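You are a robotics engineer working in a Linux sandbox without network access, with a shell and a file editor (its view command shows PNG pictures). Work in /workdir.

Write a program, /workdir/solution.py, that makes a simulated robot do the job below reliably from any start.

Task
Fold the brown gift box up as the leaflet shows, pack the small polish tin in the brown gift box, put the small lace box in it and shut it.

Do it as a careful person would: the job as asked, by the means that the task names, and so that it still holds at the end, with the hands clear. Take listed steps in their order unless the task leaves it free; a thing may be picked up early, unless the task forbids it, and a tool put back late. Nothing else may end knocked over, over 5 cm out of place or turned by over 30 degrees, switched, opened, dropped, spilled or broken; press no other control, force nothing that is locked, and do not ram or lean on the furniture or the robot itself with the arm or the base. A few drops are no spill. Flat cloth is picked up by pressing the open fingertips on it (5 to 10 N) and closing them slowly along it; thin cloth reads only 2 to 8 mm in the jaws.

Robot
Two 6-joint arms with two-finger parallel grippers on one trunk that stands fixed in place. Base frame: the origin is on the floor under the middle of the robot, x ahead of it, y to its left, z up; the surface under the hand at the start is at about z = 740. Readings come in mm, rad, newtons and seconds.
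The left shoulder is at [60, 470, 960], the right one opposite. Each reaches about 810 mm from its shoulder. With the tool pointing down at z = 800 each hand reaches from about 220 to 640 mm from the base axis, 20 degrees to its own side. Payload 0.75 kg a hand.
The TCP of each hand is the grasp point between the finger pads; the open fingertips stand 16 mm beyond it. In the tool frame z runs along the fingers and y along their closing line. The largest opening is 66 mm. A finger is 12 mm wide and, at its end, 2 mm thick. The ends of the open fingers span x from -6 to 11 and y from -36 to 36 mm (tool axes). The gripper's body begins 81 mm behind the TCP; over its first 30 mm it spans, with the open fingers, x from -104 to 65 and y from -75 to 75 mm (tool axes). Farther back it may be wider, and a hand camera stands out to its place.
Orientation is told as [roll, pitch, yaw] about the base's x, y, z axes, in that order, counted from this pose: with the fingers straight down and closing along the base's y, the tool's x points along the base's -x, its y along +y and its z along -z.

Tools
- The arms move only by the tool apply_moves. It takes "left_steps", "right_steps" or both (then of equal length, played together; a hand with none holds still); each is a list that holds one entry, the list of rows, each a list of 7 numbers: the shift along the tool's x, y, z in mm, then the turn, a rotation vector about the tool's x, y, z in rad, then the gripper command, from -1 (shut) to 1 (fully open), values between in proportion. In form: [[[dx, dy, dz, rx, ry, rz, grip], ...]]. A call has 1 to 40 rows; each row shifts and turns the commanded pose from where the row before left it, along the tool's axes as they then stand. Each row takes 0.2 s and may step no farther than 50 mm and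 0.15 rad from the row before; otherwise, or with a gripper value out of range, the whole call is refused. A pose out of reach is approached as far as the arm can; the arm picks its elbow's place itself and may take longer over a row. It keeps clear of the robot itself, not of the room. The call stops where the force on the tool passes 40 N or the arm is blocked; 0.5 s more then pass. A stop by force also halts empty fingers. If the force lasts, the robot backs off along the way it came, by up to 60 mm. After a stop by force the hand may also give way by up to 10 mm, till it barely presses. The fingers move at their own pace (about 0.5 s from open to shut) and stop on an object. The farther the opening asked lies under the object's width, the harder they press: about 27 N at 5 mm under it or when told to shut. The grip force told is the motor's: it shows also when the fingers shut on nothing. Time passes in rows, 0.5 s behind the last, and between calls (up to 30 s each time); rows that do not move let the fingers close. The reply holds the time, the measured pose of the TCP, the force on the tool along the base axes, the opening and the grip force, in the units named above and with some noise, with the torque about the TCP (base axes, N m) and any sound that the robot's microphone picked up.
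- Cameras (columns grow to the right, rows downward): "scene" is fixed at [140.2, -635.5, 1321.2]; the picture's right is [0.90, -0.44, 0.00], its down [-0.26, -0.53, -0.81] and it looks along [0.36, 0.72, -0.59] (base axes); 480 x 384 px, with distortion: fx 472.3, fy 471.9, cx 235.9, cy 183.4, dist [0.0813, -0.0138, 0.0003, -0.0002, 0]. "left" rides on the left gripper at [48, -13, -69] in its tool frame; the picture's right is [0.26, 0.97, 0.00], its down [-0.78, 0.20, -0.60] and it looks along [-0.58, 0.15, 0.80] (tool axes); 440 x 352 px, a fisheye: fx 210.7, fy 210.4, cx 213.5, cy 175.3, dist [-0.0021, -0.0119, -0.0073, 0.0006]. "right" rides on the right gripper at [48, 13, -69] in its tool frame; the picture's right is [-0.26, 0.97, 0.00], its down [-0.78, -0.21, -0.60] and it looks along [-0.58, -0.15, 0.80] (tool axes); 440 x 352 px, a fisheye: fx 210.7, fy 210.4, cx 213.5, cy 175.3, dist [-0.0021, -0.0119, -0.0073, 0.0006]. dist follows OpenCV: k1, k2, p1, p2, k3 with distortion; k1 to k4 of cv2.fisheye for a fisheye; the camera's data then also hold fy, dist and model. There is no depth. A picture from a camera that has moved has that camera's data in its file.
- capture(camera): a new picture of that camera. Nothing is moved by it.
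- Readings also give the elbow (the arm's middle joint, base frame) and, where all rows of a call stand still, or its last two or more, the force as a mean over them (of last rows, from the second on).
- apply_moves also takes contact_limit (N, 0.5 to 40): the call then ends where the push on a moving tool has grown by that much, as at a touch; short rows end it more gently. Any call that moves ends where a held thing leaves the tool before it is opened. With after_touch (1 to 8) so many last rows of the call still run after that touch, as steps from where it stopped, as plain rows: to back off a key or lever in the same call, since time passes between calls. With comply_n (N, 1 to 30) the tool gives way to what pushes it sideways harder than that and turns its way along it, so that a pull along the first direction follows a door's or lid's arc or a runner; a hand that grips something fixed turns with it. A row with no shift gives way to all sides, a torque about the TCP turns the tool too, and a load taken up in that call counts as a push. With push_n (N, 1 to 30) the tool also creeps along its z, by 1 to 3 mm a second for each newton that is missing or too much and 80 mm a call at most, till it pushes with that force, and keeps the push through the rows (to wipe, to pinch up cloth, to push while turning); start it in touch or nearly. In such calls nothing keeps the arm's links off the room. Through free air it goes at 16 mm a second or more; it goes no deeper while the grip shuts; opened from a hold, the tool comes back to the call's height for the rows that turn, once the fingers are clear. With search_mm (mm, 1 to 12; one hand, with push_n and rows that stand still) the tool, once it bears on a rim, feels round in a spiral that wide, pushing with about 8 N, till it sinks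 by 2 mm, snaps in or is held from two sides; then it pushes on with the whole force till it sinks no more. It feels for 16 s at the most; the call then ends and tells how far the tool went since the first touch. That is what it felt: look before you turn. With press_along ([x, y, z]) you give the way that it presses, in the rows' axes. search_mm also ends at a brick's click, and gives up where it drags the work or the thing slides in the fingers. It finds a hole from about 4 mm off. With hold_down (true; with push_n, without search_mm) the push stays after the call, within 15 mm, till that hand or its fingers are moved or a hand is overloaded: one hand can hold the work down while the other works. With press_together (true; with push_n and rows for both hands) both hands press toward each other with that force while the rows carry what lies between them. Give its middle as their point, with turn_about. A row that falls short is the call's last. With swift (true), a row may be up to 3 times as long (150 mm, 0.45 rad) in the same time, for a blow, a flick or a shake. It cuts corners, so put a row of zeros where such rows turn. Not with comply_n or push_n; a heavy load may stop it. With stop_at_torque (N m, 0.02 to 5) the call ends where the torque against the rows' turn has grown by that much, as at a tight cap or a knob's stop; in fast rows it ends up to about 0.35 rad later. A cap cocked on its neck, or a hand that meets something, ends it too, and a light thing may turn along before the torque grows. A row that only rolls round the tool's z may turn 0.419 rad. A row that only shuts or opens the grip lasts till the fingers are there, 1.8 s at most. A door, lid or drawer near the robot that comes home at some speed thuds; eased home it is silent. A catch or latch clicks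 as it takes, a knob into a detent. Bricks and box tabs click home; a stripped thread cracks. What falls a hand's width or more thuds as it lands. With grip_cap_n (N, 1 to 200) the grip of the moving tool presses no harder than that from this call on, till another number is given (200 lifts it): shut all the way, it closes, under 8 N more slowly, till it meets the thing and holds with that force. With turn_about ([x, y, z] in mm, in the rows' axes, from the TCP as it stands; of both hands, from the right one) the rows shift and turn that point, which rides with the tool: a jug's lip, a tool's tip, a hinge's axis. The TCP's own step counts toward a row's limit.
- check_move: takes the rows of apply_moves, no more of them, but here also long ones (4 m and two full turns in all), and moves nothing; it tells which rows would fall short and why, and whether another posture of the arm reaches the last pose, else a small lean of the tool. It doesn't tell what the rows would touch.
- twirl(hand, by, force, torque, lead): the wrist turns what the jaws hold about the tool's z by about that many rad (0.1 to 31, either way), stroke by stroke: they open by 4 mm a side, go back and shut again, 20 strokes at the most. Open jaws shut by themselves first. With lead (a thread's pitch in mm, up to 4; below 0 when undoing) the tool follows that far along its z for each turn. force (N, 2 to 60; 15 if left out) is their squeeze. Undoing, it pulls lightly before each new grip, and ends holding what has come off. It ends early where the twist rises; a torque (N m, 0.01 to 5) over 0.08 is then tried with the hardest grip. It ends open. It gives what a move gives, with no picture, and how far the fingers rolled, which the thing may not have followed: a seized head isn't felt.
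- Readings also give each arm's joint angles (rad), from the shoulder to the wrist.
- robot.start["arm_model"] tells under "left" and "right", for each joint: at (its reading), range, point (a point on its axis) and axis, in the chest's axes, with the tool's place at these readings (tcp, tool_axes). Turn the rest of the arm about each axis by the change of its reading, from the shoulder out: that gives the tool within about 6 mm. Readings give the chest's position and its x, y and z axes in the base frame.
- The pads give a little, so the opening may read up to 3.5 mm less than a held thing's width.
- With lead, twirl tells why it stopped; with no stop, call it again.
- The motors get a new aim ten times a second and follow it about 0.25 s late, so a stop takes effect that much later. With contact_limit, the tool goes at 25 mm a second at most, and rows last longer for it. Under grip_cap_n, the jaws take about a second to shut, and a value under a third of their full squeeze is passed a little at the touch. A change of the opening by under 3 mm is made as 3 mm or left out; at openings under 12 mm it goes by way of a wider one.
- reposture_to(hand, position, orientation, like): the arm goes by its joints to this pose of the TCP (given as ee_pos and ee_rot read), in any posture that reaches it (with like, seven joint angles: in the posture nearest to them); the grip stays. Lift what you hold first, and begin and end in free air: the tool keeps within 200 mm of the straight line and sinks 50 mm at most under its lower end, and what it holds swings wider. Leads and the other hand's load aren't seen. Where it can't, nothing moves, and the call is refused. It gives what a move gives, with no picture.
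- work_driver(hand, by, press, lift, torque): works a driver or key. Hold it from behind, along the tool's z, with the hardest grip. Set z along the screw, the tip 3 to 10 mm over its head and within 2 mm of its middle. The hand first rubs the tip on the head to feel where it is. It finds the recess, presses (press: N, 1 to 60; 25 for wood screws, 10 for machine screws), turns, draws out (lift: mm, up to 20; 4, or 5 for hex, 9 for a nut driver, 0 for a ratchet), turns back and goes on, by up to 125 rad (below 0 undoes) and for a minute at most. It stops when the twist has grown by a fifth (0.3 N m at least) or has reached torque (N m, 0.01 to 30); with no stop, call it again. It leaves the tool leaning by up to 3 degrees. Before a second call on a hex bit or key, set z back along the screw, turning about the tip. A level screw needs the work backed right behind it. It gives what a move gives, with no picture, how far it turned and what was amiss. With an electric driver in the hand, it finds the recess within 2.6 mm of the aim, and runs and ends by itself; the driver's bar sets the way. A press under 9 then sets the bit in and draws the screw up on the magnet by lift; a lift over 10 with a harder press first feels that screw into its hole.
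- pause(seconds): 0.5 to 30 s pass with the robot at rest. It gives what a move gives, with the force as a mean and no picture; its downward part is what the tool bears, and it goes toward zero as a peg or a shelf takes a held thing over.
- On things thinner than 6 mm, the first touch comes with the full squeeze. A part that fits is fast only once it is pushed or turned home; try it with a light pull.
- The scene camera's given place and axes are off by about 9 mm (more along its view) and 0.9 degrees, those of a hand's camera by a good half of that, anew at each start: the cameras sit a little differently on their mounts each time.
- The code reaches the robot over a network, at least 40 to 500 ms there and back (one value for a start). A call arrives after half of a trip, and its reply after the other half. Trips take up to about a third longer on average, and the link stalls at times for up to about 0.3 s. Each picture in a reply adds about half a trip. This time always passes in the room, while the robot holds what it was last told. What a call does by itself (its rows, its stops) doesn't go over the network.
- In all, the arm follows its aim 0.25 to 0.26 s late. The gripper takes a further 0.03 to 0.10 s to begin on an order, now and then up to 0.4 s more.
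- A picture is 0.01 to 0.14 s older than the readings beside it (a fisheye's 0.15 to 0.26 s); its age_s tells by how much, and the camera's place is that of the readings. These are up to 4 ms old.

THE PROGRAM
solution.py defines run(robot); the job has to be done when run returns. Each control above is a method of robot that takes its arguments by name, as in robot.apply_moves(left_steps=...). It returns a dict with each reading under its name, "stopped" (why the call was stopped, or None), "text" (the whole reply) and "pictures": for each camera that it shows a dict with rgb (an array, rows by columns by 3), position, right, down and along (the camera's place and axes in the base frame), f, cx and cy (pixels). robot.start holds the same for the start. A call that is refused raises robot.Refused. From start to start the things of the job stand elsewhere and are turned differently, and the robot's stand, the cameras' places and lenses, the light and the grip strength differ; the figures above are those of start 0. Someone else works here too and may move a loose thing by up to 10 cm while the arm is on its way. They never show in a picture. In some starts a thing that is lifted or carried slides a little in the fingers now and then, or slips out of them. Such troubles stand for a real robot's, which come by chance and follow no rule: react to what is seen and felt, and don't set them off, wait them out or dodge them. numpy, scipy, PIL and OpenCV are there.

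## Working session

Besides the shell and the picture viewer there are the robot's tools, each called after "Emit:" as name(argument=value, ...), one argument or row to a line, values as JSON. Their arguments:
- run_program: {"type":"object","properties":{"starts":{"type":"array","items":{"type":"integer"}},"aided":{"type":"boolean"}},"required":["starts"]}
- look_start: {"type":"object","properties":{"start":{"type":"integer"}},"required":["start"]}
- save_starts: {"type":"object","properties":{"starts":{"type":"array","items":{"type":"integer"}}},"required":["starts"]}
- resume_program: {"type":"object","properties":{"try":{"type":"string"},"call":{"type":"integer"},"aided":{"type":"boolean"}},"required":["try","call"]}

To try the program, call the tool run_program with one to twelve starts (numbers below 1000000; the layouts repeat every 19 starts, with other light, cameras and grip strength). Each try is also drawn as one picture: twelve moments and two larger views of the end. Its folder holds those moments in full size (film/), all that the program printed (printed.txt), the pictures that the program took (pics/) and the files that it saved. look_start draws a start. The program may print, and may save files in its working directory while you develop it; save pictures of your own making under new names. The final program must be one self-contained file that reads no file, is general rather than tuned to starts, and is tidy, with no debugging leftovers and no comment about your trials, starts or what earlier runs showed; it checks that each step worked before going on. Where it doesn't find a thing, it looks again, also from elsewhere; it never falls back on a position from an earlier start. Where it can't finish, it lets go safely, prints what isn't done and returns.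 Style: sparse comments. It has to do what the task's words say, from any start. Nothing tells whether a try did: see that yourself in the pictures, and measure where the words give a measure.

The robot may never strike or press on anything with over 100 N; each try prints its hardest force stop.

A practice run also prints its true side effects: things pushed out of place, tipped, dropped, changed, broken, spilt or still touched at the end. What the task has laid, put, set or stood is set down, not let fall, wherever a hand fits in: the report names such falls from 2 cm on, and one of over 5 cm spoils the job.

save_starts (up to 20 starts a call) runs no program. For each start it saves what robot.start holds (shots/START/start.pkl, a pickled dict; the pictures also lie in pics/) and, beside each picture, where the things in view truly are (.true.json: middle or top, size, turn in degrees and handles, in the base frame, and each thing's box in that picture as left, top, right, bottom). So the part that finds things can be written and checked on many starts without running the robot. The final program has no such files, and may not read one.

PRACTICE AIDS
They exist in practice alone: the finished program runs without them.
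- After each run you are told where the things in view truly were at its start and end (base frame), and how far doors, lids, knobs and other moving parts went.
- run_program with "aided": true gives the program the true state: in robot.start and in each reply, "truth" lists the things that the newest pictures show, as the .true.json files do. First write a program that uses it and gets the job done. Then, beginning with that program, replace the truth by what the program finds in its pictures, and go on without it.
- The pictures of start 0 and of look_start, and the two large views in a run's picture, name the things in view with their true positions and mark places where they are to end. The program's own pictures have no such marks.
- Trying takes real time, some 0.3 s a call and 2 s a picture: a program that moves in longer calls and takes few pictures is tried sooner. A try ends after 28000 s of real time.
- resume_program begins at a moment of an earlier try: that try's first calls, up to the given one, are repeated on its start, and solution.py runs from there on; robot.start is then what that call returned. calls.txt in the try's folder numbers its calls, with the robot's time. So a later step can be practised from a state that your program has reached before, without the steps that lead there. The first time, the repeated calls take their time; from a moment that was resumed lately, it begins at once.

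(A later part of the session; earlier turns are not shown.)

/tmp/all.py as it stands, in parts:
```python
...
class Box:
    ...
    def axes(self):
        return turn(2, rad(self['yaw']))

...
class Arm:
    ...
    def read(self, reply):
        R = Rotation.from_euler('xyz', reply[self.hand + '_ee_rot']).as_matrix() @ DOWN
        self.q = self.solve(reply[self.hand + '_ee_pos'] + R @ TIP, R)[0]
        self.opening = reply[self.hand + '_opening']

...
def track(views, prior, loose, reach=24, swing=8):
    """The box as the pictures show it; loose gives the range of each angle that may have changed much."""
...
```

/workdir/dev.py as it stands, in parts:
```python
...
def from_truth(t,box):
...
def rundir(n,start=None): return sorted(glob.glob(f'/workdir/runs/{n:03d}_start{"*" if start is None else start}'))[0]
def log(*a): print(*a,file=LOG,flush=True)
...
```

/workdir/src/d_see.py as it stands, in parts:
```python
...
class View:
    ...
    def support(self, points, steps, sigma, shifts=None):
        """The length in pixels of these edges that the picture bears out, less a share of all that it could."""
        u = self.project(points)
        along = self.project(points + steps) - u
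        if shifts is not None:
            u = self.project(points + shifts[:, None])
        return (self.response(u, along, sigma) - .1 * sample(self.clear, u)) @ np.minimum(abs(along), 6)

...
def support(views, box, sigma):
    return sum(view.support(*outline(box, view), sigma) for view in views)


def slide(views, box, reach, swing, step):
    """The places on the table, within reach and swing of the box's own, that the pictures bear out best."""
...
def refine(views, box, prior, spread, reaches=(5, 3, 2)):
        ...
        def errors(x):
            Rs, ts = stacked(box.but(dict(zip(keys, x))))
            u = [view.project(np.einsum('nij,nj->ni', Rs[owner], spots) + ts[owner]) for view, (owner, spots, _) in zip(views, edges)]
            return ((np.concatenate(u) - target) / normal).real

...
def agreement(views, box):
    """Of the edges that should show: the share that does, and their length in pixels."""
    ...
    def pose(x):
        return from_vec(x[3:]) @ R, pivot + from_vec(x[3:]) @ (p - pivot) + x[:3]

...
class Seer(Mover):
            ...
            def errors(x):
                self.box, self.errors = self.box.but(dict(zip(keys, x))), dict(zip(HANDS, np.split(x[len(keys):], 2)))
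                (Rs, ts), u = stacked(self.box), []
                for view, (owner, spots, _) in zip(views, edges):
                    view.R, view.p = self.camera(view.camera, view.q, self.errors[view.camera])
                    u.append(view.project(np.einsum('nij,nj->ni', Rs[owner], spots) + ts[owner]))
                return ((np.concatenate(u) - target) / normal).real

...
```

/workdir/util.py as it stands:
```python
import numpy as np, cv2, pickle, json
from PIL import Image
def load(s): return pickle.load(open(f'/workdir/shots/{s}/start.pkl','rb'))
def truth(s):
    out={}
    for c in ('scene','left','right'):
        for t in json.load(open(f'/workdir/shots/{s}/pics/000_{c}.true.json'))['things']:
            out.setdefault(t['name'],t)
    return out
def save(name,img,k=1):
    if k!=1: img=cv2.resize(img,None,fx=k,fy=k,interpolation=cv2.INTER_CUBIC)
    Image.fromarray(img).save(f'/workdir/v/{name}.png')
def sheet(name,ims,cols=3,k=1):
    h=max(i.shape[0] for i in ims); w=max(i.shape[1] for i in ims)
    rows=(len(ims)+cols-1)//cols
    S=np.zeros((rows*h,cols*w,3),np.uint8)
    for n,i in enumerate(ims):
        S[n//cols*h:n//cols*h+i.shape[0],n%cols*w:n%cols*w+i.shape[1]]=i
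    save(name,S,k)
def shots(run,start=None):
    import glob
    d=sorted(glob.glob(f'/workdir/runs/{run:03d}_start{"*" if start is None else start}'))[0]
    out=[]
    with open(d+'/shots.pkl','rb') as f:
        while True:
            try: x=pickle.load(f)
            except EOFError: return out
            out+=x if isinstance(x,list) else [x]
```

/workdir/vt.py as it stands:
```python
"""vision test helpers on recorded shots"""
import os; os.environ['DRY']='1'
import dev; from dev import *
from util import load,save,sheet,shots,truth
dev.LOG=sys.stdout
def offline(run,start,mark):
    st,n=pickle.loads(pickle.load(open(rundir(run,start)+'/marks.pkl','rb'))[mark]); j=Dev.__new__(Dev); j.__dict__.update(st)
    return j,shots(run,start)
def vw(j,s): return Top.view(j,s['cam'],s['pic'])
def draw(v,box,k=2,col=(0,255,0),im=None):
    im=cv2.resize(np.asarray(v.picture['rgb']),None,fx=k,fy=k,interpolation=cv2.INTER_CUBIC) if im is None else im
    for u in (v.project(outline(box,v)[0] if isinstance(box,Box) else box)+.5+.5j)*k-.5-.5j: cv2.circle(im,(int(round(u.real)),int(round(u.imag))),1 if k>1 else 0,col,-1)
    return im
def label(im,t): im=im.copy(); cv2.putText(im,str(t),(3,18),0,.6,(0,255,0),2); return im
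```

```bash
cd /workdir && awk '/raising the back wall/{f=1} f' runs/070_start113/log.txt | cut -c1-190 | grep -v "spot\|gripped\|set down" | head -52; echo; awk '/shutting the box/{f=1} f' runs/070_start100/log.txt | cut -c1-190 | head -34
```

```text
== raising the back wall call 323 t=0 cpu=167
323 do raise_back left 1.7 Le[-5  0  0] Re[3 3 0] | 
330 held 2.0 Le[-7 -2  3] | x=415 yaw=148 lid=1 lf=50 llw=102
331 top Le[-10   0   1] | x=435 y=86 yaw=144 z=-53 rock=75 roll=2 bw=82 ls=86 lfe=95
333 lid Le[-10   0   1] | x=423 y=98 yaw=151 z=-20 rock=79 bw=48 lid=34
337 free Le[-6 -2  1] | y=90 yaw=147 z=-28 rock=58 roll=0 bw=45 lid=14 lf=48 lfe=90 llw=106
344 fit 2 () 0.76 3299 755.0 | #56 d(9 -7 -0.2) wt:96/88 iw:84/91 rfe:93/90 | x=414 y=73 yaw=144 z=0 rock=0 bw=37 lid=11 lf=50 lfe=95 llw=102
== packing the tin call 344 t=0 cpu=176
344 tin left 1.5 [ 37.   3. 180.   0.] | 
354 fit 2 () 0.72 3558 717.0 | #59 d(9 -8 -0.3) wt:96/88 iw:85/91 rfe:93/90 lfe:94/90 | lfe=90 llw=104
366 fit 2 () 0.73 3302 726.0 | #62 d(9 -7 -0.2) wt:96/88 iw:84/91 | lfe=94 llw=102
== packing the lace box call 366 t=0 cpu=180
366 search 22 [432.  80. 168.] 4.6 Le[ 0  0 -4] Re[-1  1 -3] | 
366 shift left [432.  80. 168.] 0.1 Le[ 0  0 -4] Re[-1  1 -3] | 
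375 fit 2 () 0.76 3303 743.0 | #64 d(9 -6 -0.5) wt:96/87 iw:84/92 | x=424 y=90 yaw=168
375 lace box left 1.7 [-31.   3. 270.   0.] Le[ 0 -3 -3] Re[-2  1 -3] | 
384 fit 2 () 0.62 3865 394.0 | #67 d(9 -6 -0.3) wt:97/87 iw:84/92 rfe:93/90 lfe:95/90 | 
396 fit 2 () 0.76 3306 767.0 | #70 d(10 -6 -0.6) wt:96/87 iw:84/92 | lfe=96
== shutting the box call 396 t=0 cpu=189
396 search 1 [415.  60. 145.] 2.7 Le[ 2 -4 -5] | 
396 shift left [415.  60. 145.] 0.0 Le[ 2 -4 -5] | 
405 fit 2 () 0.73 3569 695.0 | #72 d(10 -5 -0.4) wt:95/87 iw:83/92 rfe:93/90 | x=402 y=65 yaw=145
405 do shut right 2.6 Le[ 3 -2 -4] | 
413 half 7.0 Le[-2 -2  3] Re[ 1  5 -8] | x=405 y=70 bw=91 lid=53 lfe=90
415 fit 1 (12,) 0.62 1119 121.0 | #73 d(11 -13 3.7) wt:95/87 iw:83/92 lid:62/51 | rfe=94 lfe=96
422 tucked Le[1 5 0] Re[ 2  0 -6] | y=75 lf=121 rfe=90 lfe=90
423 down Le[ 1  4 -2] Re[ 1  2 -3] | lid=54
424 down Le[-1  5 -1] | lid=56
425 down Re[ 0 -1  4] | x=411 y=78 lid=59 lf=117
426 bear Re[ 0 -1  4] | 
427 bear | lid=61
428 out Re[  0   9 -13] | bw=86 lid=84 lf=58 rbe=89
430 front Le[-4  4  8] Re[  0  11 -17] | lid=89 lf=26
431 bear Le[-2  2  4] Re[  0  12 -18] | lf=4
432 bear Le[-2  2  3] Re[  0  12 -19] | lf=-13
433 bear Re[  0  13 -19] | lf=-36
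439 fit 2 () 0.58 2249 243.0 | #75 d(11 -6 -0.2) wt:95/87 iw:83/92 bw:84/52 lid:-1/56 lf:57/-4 rfe:93/90 | x=407 bw=52 lid=56 lf=-4 lfe=96
439 fit 2 (120, 36) 0.73 2034 417.0 | #75 d(11 -6 -0.4) wt:95/87 iw:83/92 lf:15/-4 rfe:93/90 | 
445 fit 4 () 0.75 4240 946.0 | #77 d(10 -6 -0.1) wt:96/87 iw:83/92 rfe:94/90 llw:104/101 | 
445 do shut right 2.6 Le[ 3 -3 -6] | 
453 half -0.0 Le[-1 -1  4] Re[-3  2  2] | x=409 y=80 bw=84 lid=63 rbe=100 lfe=90 lbe=97
455 fit 1 (12,) 0.74 1025 181.0 | #78 d(9 -6 -0.7) wt:95/87 iw:83/92 bw:90/84 lid:57/67 | lid=67 rfe=93 rbe=90 lfe=95 lbe=89
461 tucked Le[0 4 2] Re[-3  0 -3] | x=407 y=76 bw=86 lid=79 lf=2 rfe=90 lfe=90
462 down Le[-2  8  4] Re[-3  5 -8] | y=73 lid=83
463 down Le[-2 10  4] Re[-2  6 -9] | lid=85
464 down Le[-1  8  3] Re[-1  5 -8] | lid=88
465 out Re[-2  6 -8] | rfe=94
467 front Le[-4  2  4] Re[ -2   6 -10] | lid=92 lf=-7 rfe=90
468 bear Le[-4  2  2] Re[ -2   6 -10] | lf=-27
474 fit 2 () 0.74 2131 402.0 | #80 d(10 -8 -0.3) wt:96/87 iw:83/92 rfe:94/90 llw:104/100 | bw=52 lid=56 lf=-3 lfe=95
480 fit 4 () 0.73 4311 867.0 | #82 d(9 -7 -0.2) wt:97/87 iw:83/92 lf:-8/-3 rfe:93/90 llw:104/100 | 
480 do shut right 2.6 Le[ 2 -3 -6] | 

== shutting the box call 448 t=0 cpu=204
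448 search 1 [415.  60. 145.] 2.6 Re[ 2 -3  5] | 
448 shift left [415.  60. 145.] 0.0 Re[ 2 -3  5] | 
457 fit 2 () 0.78 3029 719.0 | #82 d(-2 0 0.5) wt:94/85 iw:86/94 | x=419 y=59 yaw=145
457 do shut right 2.2 | 
465 half 2.0 Le[-3 -1  4] Re[-3  2 -1] | bw=91 lid=55 lfe=90
467 fit 1 (12,) 0.56 1240 283.0 | #83 d(-5 -9 -0.2) wt:94/85 iw:86/94 | lfe=94
474 tucked Re[-4 -2  0] | lf=133 lfe=90
475 down Le[0 6 2] Re[-4 -1  1] | lid=60 lf=135
476 down Le[0 6 1] Re[-4  0  2] | lid=66
477 down Le[ 1  5 -1] Re[-4  0  2] | lid=73 lf=130
478 out Re[-4  1 -1] | lid=79 lf=95
480 front Le[-2  1  3] Re[-3  3 -5] | lid=92 lf=87
481 bear Re[-3  3 -5] | bw=90 rbe=93 lbe=93
487 fit 2 () 0.90 1518 492.0 | #85 d(-2 1 0.4) wt:94/85 iw:86/94 rs:94/90 | bw=87 lid=88 lf=90 rbe=89 lfe=95 lbe=89
487 do latch left 0.9 | 
495 fit 2 () 0.93 1940 608.0 | #87 d(-1 -0 0.1) wt:93/85 iw:85/94 lf:59/86 rs:95/90 ls:95/90 | lid=94 lf=86
501 fit 4 () 0.90 3889 1195.0 | #89 d(-1 -0 0.2) wt:92/85 iw:85/94 lf:59/86 rs:95/90 ls:95/90 | 
== end call 501 t=1563 cpu=234
502 end | 
```

```bash
cd /workdir && for s in 101 102 104 105 106 107 108 109 110 112; do echo -n "$s: "; awk '/shutting the box/{f=1} f' runs/070_start$s/log.txt | grep "half\|tucked\|down\|out\|front\|bear" | cut -d' ' -f2- | sed -E 's/ (rfe|lfe|rbe|lbe|x|y|yaw|ls|rs)=[-0-9]+//g; s/ +/ /g; s/\[ /[/g' | tr '\n' ';' | cut -c1-520; echo; done; grep -B6 -A3 TROUBLE runs/070_start105/log.txt | cut -c1-200; grep -A14 "right lid wing" runs/070_start100/log.txt | cut -c1-170
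```

```text
101: half 3.0 Le[0 -2 6] Re[2 2 -3] | bw=91 lid=57;tucked Le[2 2 -3] Re[3 -1 -2] | lf=128;down Le[-2 4 1] | lid=62;down Le[-3 4 0] | lid=68;down | lid=74 lf=121;out Le[-1 -2 5] Re[3 3 -4] | bw=86 lid=82 lf=93;front Re[3 3 -8] | lid=94 lf=86;

102: half 2.0 Le[-2 -1 5] | bw=91 lid=54;tucked Le[2 2 -3] | lid=56 lf=119;down Le[-3 5 2] | bw=86 lid=66 lf=117;down Le[-3 4 2] | lid=73 lf=109;down Le[-1 5 3] | lid=81 lf=93 rlw=106;out Le[-1 -1 4] Re[0 3 -2] | ;front Le[-5 0 1] Re[0 4 -5] | lid=94 lf=86;

104: half 3.0 Le[0 -4 0] Re[2 4 -4] | bw=91 lid=55;tucked Le[3 10 -2] | bw=86 lid=62 lf=134;down Le[-3 8 -2] | bw=88;down Le[0 7 0] Re[1 -2 8] | bw=91 lid=54 lf=135;down Le[0 7 -2] Re[1 -2 6] | bw=88 lid=67 lf=139;bear Le[0 5 -3] | bw=85 lid=74 lf=136;out Le[-2 1 9] Re[1 8 -12] | bw=87 lid=90 lf=89 rlw=105;front Le[-4 6 0] Re[2 10 -15] | lid=95 lf=85 rlw=100;

105: half 0.0 Le[-2 -4 6] | bw=91 lid=56;tucked Le[0 -3 2] | bw=84 lid=67 lf=112;down | lid=70 lf=120;down | lid=75;down | lid=83 lf=92;out Re[-2 2 -2] | ;front Re[-2 2 -5] | lid=93 lf=87;

106: half -2.0 Le[-3 -1 9] Re[-2 -1 5] | bw=91 lid=55;tucked Re[-2 -6 5] | lid=58 lf=131;down Le[2 6 0] Re[-2 -2 5] | bw=84 lid=69;down Le[2 6 -2] Re[-2 -2 5] | lid=74;down Le[2 6 -2] Re[-3 -2 6] | lid=79 lf=125;bear Le[3 9 -1] Re[0 5 -5] | lid=90 lf=89;out Le[-2 2 5] Re[1 10 -10] | lid=95 lf=84 rlw=99;front Re[1 10 -11] | rlw=102;

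107: half -1.0 | bw=91 lid=58;tucked Le[2 3 -3] Re[3 -2 3] | lid=60 lf=125;down Le[0 5 0] Re[3 -1 4] | lid=65 lf=130;down Le[-1 5 0] Re[3 -1 4] | lid=70;down Le[-1 5 0] Re[3 -2 4] | lid=75;bear Le[-1 6 0] Re[3 3 -3] | bw=87 lid=87 lf=91;out Le[-3 1 4] Re[4 10 -10] | lid=94 lf=86;front Re[4 10 -11] | rlw=104;

108: half 2.0 Le[-2 -1 7] | bw=91 lid=56;tucked | bw=84 lid=67 lf=103;down | lid=71 lf=108;down | lid=78 lf=93;down Le[2 5 1] | lid=83;out |;front Re[0 1 -4] | lid=94 lf=86;

109: half 1.0 Le[-3 -2 7] | bw=91 lid=57;tucked | bw=85 lid=64 lf=114;down | lid=72 lf=108;down Re[-2 2 -3] | lid=79 lf=93;down Le[0 6 2] | lid=84;out Re[-2 1 -2] |;front Re[-3 2 -4] | lid=94 lf=86;

110: half 2.0 Le[-2 -1 5] | bw=91 lid=52;tucked | bw=88 lid=55 lf=120;down Le[1 6 1] | lid=60 lf=125;down Le[0 6 1] | lid=68;down Le[1 5 0] | lid=76 lf=117;out | lid=78 lf=93;front Re[-1 2 -5] | lid=93 lf=87;

112: half 4.0 Le[-2 -3 4] Re[-1 3 -3] | bw=91 lid=53;tucked Le[0 -3 -3] | bw=84 lid=65 lf=112;down Le[-5 3 2] | lid=69 lf=120;down Le[-5 2 3] Re[-3 1 -2] | lid=75 lf=112;down Le[-3 3 3] Re[-4 1 -5] | lid=83 lf=92 rlw=104;out Le[-3 -1 4] Re[-4 1 -5] | rlw=99;front Re[-4 3 -7] | lid=94 lf=86 rlw=104;

227 over | fw=90 wt=68 iw=13 rlw=-3
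228 down Le[-1 -3  3] | wt=98 iw=61 rs=90 rfe=90 ls=90 lfe=90
230 pinched 14.9 | wt=72 iw=98
231 rocked 8.2 Re[ 1  3 -2] | wt=67 iw=113
232 level 8.2 Re[ 1  3 -1] | 
240 seat 9.2 Le[-1 -4  5] Re[ 3  4 -3] | z=3 roll=2 wt=88 iw=92 rlw=0 heard: click, click
241 TROUBLE stopped in row 1 (right hand): the force on the tool passed its limit at 40 N (the readings are from after the | x=411 z=0 roll=0 iw=90
250 fit 2 () 0.84 2517 798.0 | #45 d(-3 -0 0.5) wt:99/89 iw:82/90 rfe:93/90 lfe:96/90 | 
== folding the right lid wing call 250 t=0 cpu=165
250 search 1 [400.  90. 195.] 2.8 Le[-2 -5 -2] Re[-1 -3  4] | 
== folding the right lid wing call 239 t=0 cpu=143
239 search 1 [400.  90. 195.] 2.7 Le[-3  2  1] Re[-1 -1  3] | 
239 shift left [400.  90. 195.] 0.0 Le[-3  2  1] Re[-1 -1  3] | 
248 fit 2 () 0.86 2462 843.0 | #43 d(-1 1 0.3) wt:94/86 iw:86/93 | x=401 y=87 yaw=194 wt=86 iw=93
248 do crease left 2.4 | 
257 held Le[8 3 2] | rock=11 lid=12 rlw=18 lfe=92
258 fit 1 (24,) 0.90 286 115.0 | #44 d(-5 -0 0.9) wt:94/86 iw:86/93 | 
264 top Le[ 2 -4 -3] Re[ 2  3 -1] | rlw=172
272 fit 2 () 0.82 2697 793.0 | #46 d(-2 1 0.1) wt:94/86 iw:86/93 rlw:65/104 | rock=-0 lid=15 rlw=104 lfe=90
278 fit 4 () 0.81 5447 1618.0 | #48 d(-1 0 0.1) wt:93/86 iw:86/93 rlw:64/104 | 
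278 do crease left 2.1 Re[-2 -2  4] | 
287 held Le[ 2 -1 -5] | rock=12 lfe=92 llw=1
288 fit 1 (24,) 0.69 521 123.0 | #49 d(-4 -4 1.4) rock:16/12 wt:93/86 iw:86/93 rlw:64/104 | 
292 top Le[-1 -4 -3] | rlw=172
300 fit 2 () 0.81 2688 785.0 | #51 d(-2 0 0.1) wt:94/86 iw:86/93 rlw:65/104 | rock=-0 rlw=104 lfe=90 llw=4
```

```bash
cd /workdir && cat > t1.py <<'E'
from vt import *
import re
ims=[]
for s in (100,101,102,104,105,106,107,108,109,110,112,113):
    L=open(rundir(70,s)+'/log.txt').read().split('== shutting')[1].split('\n')
    k=[i for i,l in enumerate(L) if 'fit 1 (12,)' in l][0]
    prev=[l for l in open(rundir(70,s)+'/log.txt').read().split('\n') if ' fit 2' in l and int(l.split()[0])<int(L[k].split()[0])][-1]
    print(s,re.sub(r' (wt|iw|rfe|lfe|rs|ls|llw|rlw):[-\d/]+','',L[k].split('(12,)')[1]).split('|')[0:2],'before',re.search(r'd\(.*?\)',prev)[0])
    i=int(re.search(r'#(\d+)',L[k])[1]); S=shots(70,s)
    if s in (100,101,104,108,112,113): ims.append(label(np.asarray(S[i]['pic']['rgb']),s))
sheet('a',ims,3,1)
E
python3 t1.py
```

```text
100 [' 0.56 1240 283.0 ', ' #83 d(-5 -9 -0.2) '] before d(-2 0 0.5)
101 [' 0.67 1353 269.0 ', ' #66 d(-3 -1 -1.5) '] before d(-3 0 -0.1)
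102 [' 0.74 1658 302.0 ', ' #80 d(7 0 -0.4) rbe:88/92 lbe:86/90 '] before d(5 1 -0.4)
104 [' 0.72 1051 348.0 ', ' #74 d(-11 -4 -0.7) lid:68/55 lbe:86/90 '] before d(-0 2 -0.4)
105 [' 0.57 1501 238.0 ', ' #78 d(-7 -9 0.7) rbe:87/91 '] before d(-3 0 0.2)
106 [' 0.58 999 239.0 ', ' #70 d(-11 -6 0.4) lf:66/62 '] before d(-2 -0 0.1)
107 [' 0.72 1274 328.0 ', ' #73 d(-1 3 -0.4) '] before d(0 2 0.6)
108 [' 0.83 1512 382.0 ', ' #78 d(-1 -2 -0.9) '] before d(-0 -3 -0.3)
109 [' 0.75 1238 315.0 ', ' #73 d(6 4 0.0) '] before d(5 4 0.3)
110 [' 0.71 1783 300.0 ', ' #73 d(3 -7 -1.3) '] before d(2 -3 -0.3)
112 [' 0.63 1965 317.0 ', ' #73 d(-1 -7 0.6) bw:94/90 lbe:85/90 '] before d(4 2 0.1)
113 [' 0.62 1119 121.0 ', ' #73 d(11 -13 3.7) lid:62/51 '] before d(10 -5 -0.4)
```

View /workdir/v/a.png

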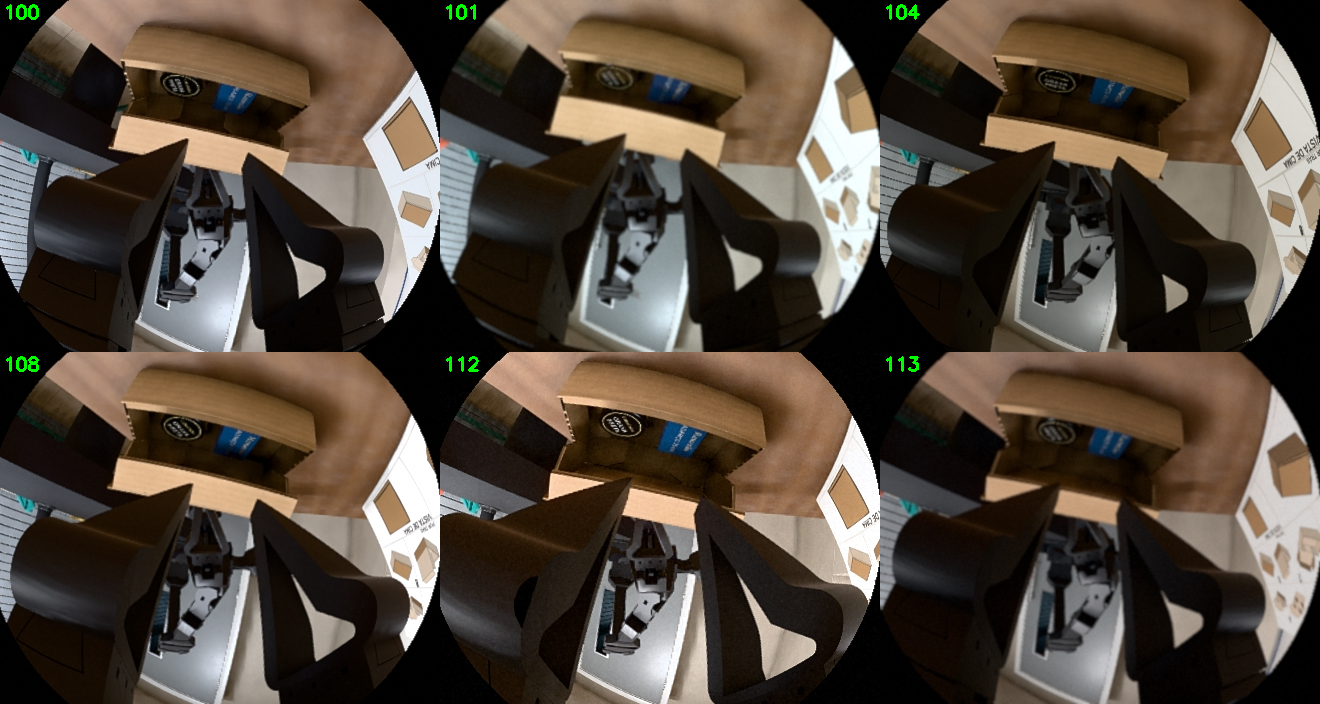

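```bash
cd /workdir && sed -n 224,247p src/d_see.py && sed -n 67,128p src/d_see.py && cat > t1.py <<'E'
from vt import *
import re
ims=[]
for s in (100,101,102,104,105,106,107,108,109,110,112,113):
    L=open(rundir(70,s)+'/log.txt').read().split('== shutting')[1].split('\n')
    k=[i for i,l in enumerate(L) if 'fit 1 (12,)' in l][0]
    i=int(re.search(r'#(\d+)',L[k])[1]); j,S=offline(70,s,'shutting the box'); sh=S[i]
    prior=Box(0,0,0).but(sh['prior']); true=from_truth(sh['truth'],prior); v=vw(j,sh)
    R0,p0=v.R.copy(),v.p.copy(); tip=j.arm[sh['cam']].pose(v.q+j.errors[sh['cam']][:6])[0]
    best=None
    for g in slide([v],true,16,4,4):
        g=refine([v],g,g,{'x':50,'y':50,'yaw':20,'z':20,'rock':3,'roll':3},(5,3,2,2))
        if best is None or support([v],g,1)>support([v],best,1): best=g
    A=true.axes(); pt=[0,237.3+31,0]
    print(s,'%.2f'%agreement([v],best)[0],'z %.0f rock %.0f roll %.0f'%(best['z'],best['rock'],best['roll']),'seen-true',(A.T@(best.on('lid flap',pt)-true.on('lid flap',pt))).round(),'seen crease - planned',(A.T@(best.on('lid',[0,237.3,0])-prior.on('lid',[0,237.3,0]))).round(),'base',(A.T@(best.on('base',[0,-66,48])-prior.on('base',[0,-66,48]))).round(), 'lid %.0f'%true['lid'])
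    if s in (104,113,106): ims.append(draw(v,best,1))
sheet('a',ims,3,1)
E
python3 t1.py
```

```text
def aligned(view, edges, reaches):
    """The camera pose at which the picture fits these edges, with its support."""
    R, p, x = view.R, view.p, np.zeros(6)
    points, steps = edges
    pivot = points.mean(0)

    def pose(x):
        return from_vec(x[3:]) @ R, pivot + from_vec(x[3:]) @ (p - pivot) + x[:3]

    for reach in reaches:
        view.R, view.p = pose(x)
        normal, target, weight = view.match(points, steps, reach)
        x = solve(lambda x: ((view.project(points, pose(x)) - target) / normal).real, x, 0 * x,
                  np.repeat([20, .04], 3), weight, reach * .35)
    view.R, view.p = pose(x)
    score = view.support(points, steps, 1)
    view.R, view.p = R, p
    return score, pose(x)


CELL = 5
MIDDLE = np.array([400, 0, TABLE])
FLOOR_PLAN = grid(range(100, 1000, CELL), range(-750, 750, CELL), [TABLE + CARD]).reshape(180, 300, 3)

class View:
    """A picture and where it was taken from. Pixel places are complex numbers."""

    def __init__(self, picture):
        self.picture, self.rgb = picture, blur(np.asarray(picture['rgb'], np.float32), .6)
        u, _, vt = np.linalg.svd(np.column_stack([picture[k] for k in ('right', 'down', 'along')]))
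        self.R, self.p = u @ vt, np.array(picture['position'], float)
        red, green, blue = np.moveaxis(self.rgb, -1, 0)
        dark = cv2.morphologyEx(np.uint8((abs(red - blue) < 22 + 18 * (blue > red)) & (green < 100)), cv2.MORPH_OPEN, np.ones((4, 4)))
        labels = cv2.connectedComponents(dark)[1]
        self.robot = cv2.dilate(dark * np.isin(labels, np.r_[labels[0], labels[-1], labels[:, 0], labels[:, -1]]), np.ones((5, 5))) > 0
        self.clear = np.float32(cv2.dilate(dark, np.ones((7, 7))) == 0)
        log = np.log(self.rgb + 30)
        self.light, self.hue = log @ np.float32([.3, .5, .2]), blur(log @ np.float32([-1, 2, -1]), .9)
        self.yellow = log[..., 1] - log[..., 2]
        tensor = sum((cv2.Scharr(c, -1, 1, 0) + 1j * cv2.Scharr(c, -1, 0, 1)) ** 2 for c in (self.light / 32, self.hue / 14))
        size = np.sqrt(abs(tensor))
        tensor *= self.clear * 2 / (size + blur(size, 2.5) + .02) ** 2
        self.edges = {0: np.dstack([tensor.real, tensor.imag]).astype(np.float32)}

    def project(self, points, pose=None):
        c, d = self.picture, self.picture['dist']
        R, p = pose or (self.R, self.p)
        x, y, z = np.moveaxis(np.float32((points - p) @ R) if np.size(points) > 3e4 else (points - p) @ R, -1, 0)
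        r = np.sqrt(x * x + y * y) + 1e-9
        if c['model'] == 'fisheye':
            t, last = np.minimum(np.arctan2(r, z), 1.5), d[2] + d[3]
        else:
            t, last = np.minimum(r / np.maximum(z, 1e-3), 1.4), d[4]
        scale = t * (1 + t * t * (float(d[0]) + t * t * (float(d[1]) + t * t * float(last)))) / r
        return c['cx'] + c['f'] * x * scale + 1j * (c['cy'] + c['fy'] * y * scale)

    def response(self, u, along, sigma):
        """How much of an edge that runs this way there is at these pixels: about 1 at the most."""
        if sigma not in self.edges:
            self.edges[sigma] = (blur(self.edges[0], sigma) - blur(self.edges[0], 3 * sigma)) * np.hypot(1, sigma) * 1.7
        across = -(along / (abs(along) + 1e-9)) ** 2
        values = sample(self.edges[sigma], u)
        return values[..., 0] * across.real + values[..., 1] * across.imag

    def support(self, points, steps, sigma, shifts=None):
        """The length in pixels of these edges that the picture bears out, less a share of all that it could."""
        u = self.project(points)
        along = self.project(points + steps) - u
        if shifts is not None:
            u = self.project(points + shifts[:, None])
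        return (self.response(u, along, sigma) - .1 * sample(self.clear, u)) @ np.minimum(abs(along), 6)

    def match(self, points, steps, reach):
        """For each edge point its normal, the nearest edge in the picture along that, and a weight."""
        u = self.project(points)
        along = self.project(points + steps) - u
        normal, s = 1j * along / (abs(along) + 1e-9), np.arange(-reach - .5, reach + .6, .5)
        profile = self.response(u[:, None] + normal[:, None] * s, along[:, None], 0)
        a, b, c = profile[:, :-2], profile[:, 1:-1], profile[:, 2:]
        merit = np.where((b >= a) & (b > c), b, 0) * np.exp(-.7 * (s[1:-1] / reach) ** 2)
        i, k = np.arange(len(u)), merit.argmax(1)
        offset = s[k + 1] + .25 * (a - c)[i, k] / np.minimum((a - 2 * b + c)[i, k], -1e-6)
        weight = np.clip(merit[i, k] * 2 - .2, 0, 1) * np.minimum(abs(along) / 4, 1)
        return normal, u + normal * np.where(weight > 0, offset, 0), weight


100 0.82 z -0 rock -0 roll 0 seen-true [ 4. -1. -0.] seen crease - planned [ 3. -2.  4.] base [ 3. -4. -0.] lid 54
101 0.71 z -4 rock 1 roll 0 seen-true [ 1.  5. -2.] seen crease - planned [ 0. -1. -1.] base [ 0. -2. -1.] lid 56
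102 0.82 z -1 rock 0 roll -0 seen-true [-7. -2. -0.] seen crease - planned [-1. -1.  6.] base [-0. -5.  0.] lid 53
104 0.85 z -0 rock -0 roll -0 seen-true [-0.  2. -0.] seen crease - planned [ 1. -3.  3.] base [ 1. -5. -0.] lid 55
105 0.84 z -2 rock 0 roll -0 seen-true [ 2.  3. -0.] seen crease - planned [-1. -3.  2.] base [-0. -5. -0.] lid 55
106 0.77 z -0 rock 0 roll 0 seen-true [ 3.  1. -0.] seen crease - planned [ 4. -3.  2.] base [ 3. -4.  0.] lid 56
107 0.79 z -0 rock -0 roll 1 seen-true [ 3. -2. -1.] seen crease - planned [ 3. -4. -1.] base [ 2. -3. -0.] lid 57
108 0.84 z -1 rock 0 roll -0 seen-true [-2.  3. -1.] seen crease - planned [ 1. -3.  0.] base [ 2. -3. -1.] lid 56
109 0.78 z -4 rock 1 roll -0 seen-true [-3. -4. -0.] seen crease - planned [-1. -4. -0.] base [-1. -5. -0.] lid 56
110 0.70 z 1 rock 0 roll -1 seen-true [-10.   3.   1.] seen crease - planned [-3.  3. 12.] base [-3. -4.  1.] lid 50
112 0.81 z 1 rock -0 roll -0 seen-true [-4. -1.  1.] seen crease - planned [-1. -2.  9.] base [-1. -8.  1.] lid 52
113 0.75 z 0 rock -0 roll -0 seen-true [-12.   1.  -0.] seen crease - planned [1. 1. 9.] base [ 1. -5. -1.] lid 51
```

```bash
cd /workdir && cat > t1.py <<'E'
from vt import *
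import re
for run,s,nth in [(70,s,0) for s in (100,101,102,104,105,106,107,108,109,110,112,113)]+[(70,113,1),(68,92,0),(68,92,2),(69,28,0)]:
    L=open(rundir(run,s)+'/log.txt').read().split('== shutting')[1].split('\n')
    k=[i for i,l in enumerate(L) if ' fit 1 ' in l][nth]
    i=int(re.search(r'#(\d+)',L[k])[1]); j,S=offline(run,s,'shutting the box'); sh=S[i]
    prior=Box(0,0,0).but(sh['prior']); true=from_truth(sh['truth'],prior); v=vw(j,sh)
    x,y,_=prior.at([0,-4.5,0]); prior=prior.but({'x':x,'y':y,'back wall':90.6,'lid':56.4}); A=true.axes(); o=[]
    for loose,wide in (({'lid':(42,75)},(0,0)),({'lid':(42,75)},(4,3.2))):
        b=track([v],prior,loose,*wide)
        o.append('%.2f lid %+.0f lf %+.0f '%(agreement([v],b)[0],b['lid']+b['back wall']-true['lid']-true['back wall'],b['lid flap']-true['lid flap'])+str((A.T@(b.on('lid',[0,237.3,0])-prior.on('lid',[0,237.3,0]))).round()))
    print(s,'true %.0f lf %.0f/%.0f'%(true['lid']+true['back wall'],prior['lid flap'],true['lid flap']),*o,sep=' | ')
E
python3 t1.py
```

```text
100 | true 145 lf 62/62 | 0.73 lid -1 lf -0 [1. 3. 5.] | 0.73 lid -1 lf -0 [1. 3. 5.]
101 | true 147 lf 64/63 | 0.67 lid +1 lf +2 [ 0.  2. -0.] | 0.67 lid +1 lf +2 [ 0.  2. -0.]
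102 | true 144 lf 58/58 | 0.70 lid +14 lf +0 [  0. -12. -19.] | 0.71 lid -2 lf +0 [-0. -1. 10.]
104 | true 145 lf 53/52 | 0.70 lid -1 lf +2 [1. 3. 5.] | 0.71 lid -1 lf +2 [1. 3. 5.]
105 | true 146 lf 54/54 | 0.81 lid +13 lf +0 [  0. -11. -21.] | 0.81 lid +13 lf +0 [  0. -11. -21.]
106 | true 146 lf 63/62 | 0.67 lid -0 lf +1 [3. 2. 2.] | 0.67 lid +0 lf +0 [3. 3. 1.]
107 | true 148 lf 61/61 | 0.72 lid +0 lf +1 [ 1.  2. -2.] | 0.72 lid +0 lf +1 [ 1.  2. -2.]
108 | true 146 lf 49/51 | 0.84 lid +1 lf -0 [1. 2. 1.] | 0.84 lid +1 lf -0 [1. 2. 1.]
109 | true 147 lf 59/58 | 0.75 lid +0 lf +1 [-1. -0.  0.] | 0.75 lid +0 lf +1 [-1. -0.  0.]
110 | true 141 lf 51/52 | 0.69 lid +1 lf -1 [-1.  9.  9.] | 0.69 lid +1 lf -1 [-1.  9.  9.]
112 | true 142 lf 51/51 | 0.68 lid +1 lf +1 [-0.  4.  7.] | 0.58 lid +11 lf +1 [ -0.  -3. -12.]
113 | true 142 lf 51/50 | 0.73 lid +0 lf -0 [1. 6. 9.] | 0.74 lid +0 lf +0 [1. 6. 9.]
113 | true 151 lf -5/-4 | 0.73 lid -4 lf -1 [1. 4. 0.] | 0.72 lid -4 lf -1 [1. 4. 0.]
92 | true 152 lf 57/58 | 0.71 lid +0 lf +1 [  1.  -1. -10.] | 0.76 lid -0 lf -1 [ 4. -4. -9.]
92 | true 111 lf 57/58 | 0.11 lid +42 lf -1 [  7. -10. -12.] | 0.32 lid +54 lf -1 [ -4.  -9. -36.]
28 | true 149 lf 61/61 | 0.83 lid +0 lf +1 [-0. -0. -4.] | 0.83 lid +0 lf +1 [-0. -0. -4.]
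```

```bash
cd /workdir && cat > t1.py <<'E'
from vt import *
import re
for run,s,nth in [(70,s,0) for s in (100,101,102,104,105,106,107,108,109,110,112,113)]+[(68,92,0),(69,28,0)]:
    L=open(rundir(run,s)+'/log.txt').read().split('== shutting')[1].split('\n')
    k=[i for i,l in enumerate(L) if ' fit 1 ' in l][nth]
    i=int(re.search(r'#(\d+)',L[k])[1]); j,S=offline(run,s,'shutting the box'); sh=S[i]
    prior=Box(0,0,0).but(sh['prior']); true=from_truth(sh['truth'],prior); v=vw(j,sh)
    x,y,_=prior.at([0,-4.5,0]); prior=prior.but({'x':x,'y':y,'back wall':90.6,'lid':56.4}); A=true.axes(); o=[]
    T=true['lid']+true['back wall']; sl=np.arange(137,155)
    for sg in (1.5,3):
        sc=np.array([support([v],prior.but({'lid':a-90.6}),sg) for a in sl]); o.append('%+.0f gain %.0f'%(sl[sc.argmax()]-T,sc.max()-np.median(sc)))
    b=max((refine([v],prior.but({'lid':a-90.6}),prior.but({'lid':a-90.6}),{'x':3,'y':3,'yaw':3,'lid':1},(4,2)) for a in range(139,154,3)),key=lambda b:support([v],b,1))
    o.append('%+.0f %.2f'%(b['lid']+90.6-T,agreement([v],b)[0]))
    print(s,'true %.0f'%T,*o,sep=' | ')
E
python3 t1.py
```

```text
100 | true 145 | -1 gain 290 | -1 gain 461 | +0 0.77
101 | true 147 | +0 gain 231 | +0 gain 409 | +1 0.57
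102 | true 144 | +0 gain 209 | -1 gain 328 | +0 0.68
104 | true 145 | -0 gain 188 | -0 gain 408 | -0 0.80
105 | true 146 | -0 gain 162 | -0 gain 395 | -1 0.58
106 | true 146 | -0 gain 258 | -0 gain 409 | -1 0.55
107 | true 148 | -1 gain 250 | -1 gain 426 | +0 0.70
108 | true 146 | -0 gain 214 | -0 gain 321 | -0 0.72
109 | true 147 | +0 gain 221 | +0 gain 386 | +4 0.72
110 | true 141 | +0 gain 101 | +0 gain 183 | -1 0.66
112 | true 142 | -0 gain 147 | +1 gain 348 | +0 0.52
113 | true 142 | +0 gain 140 | +0 gain 289 | +10 0.67
92 | true 152 | +1 gain 89 | -0 gain 189 | -1 0.46
28 | true 149 | +0 gain 173 | +0 gain 288 | -1 0.73
```

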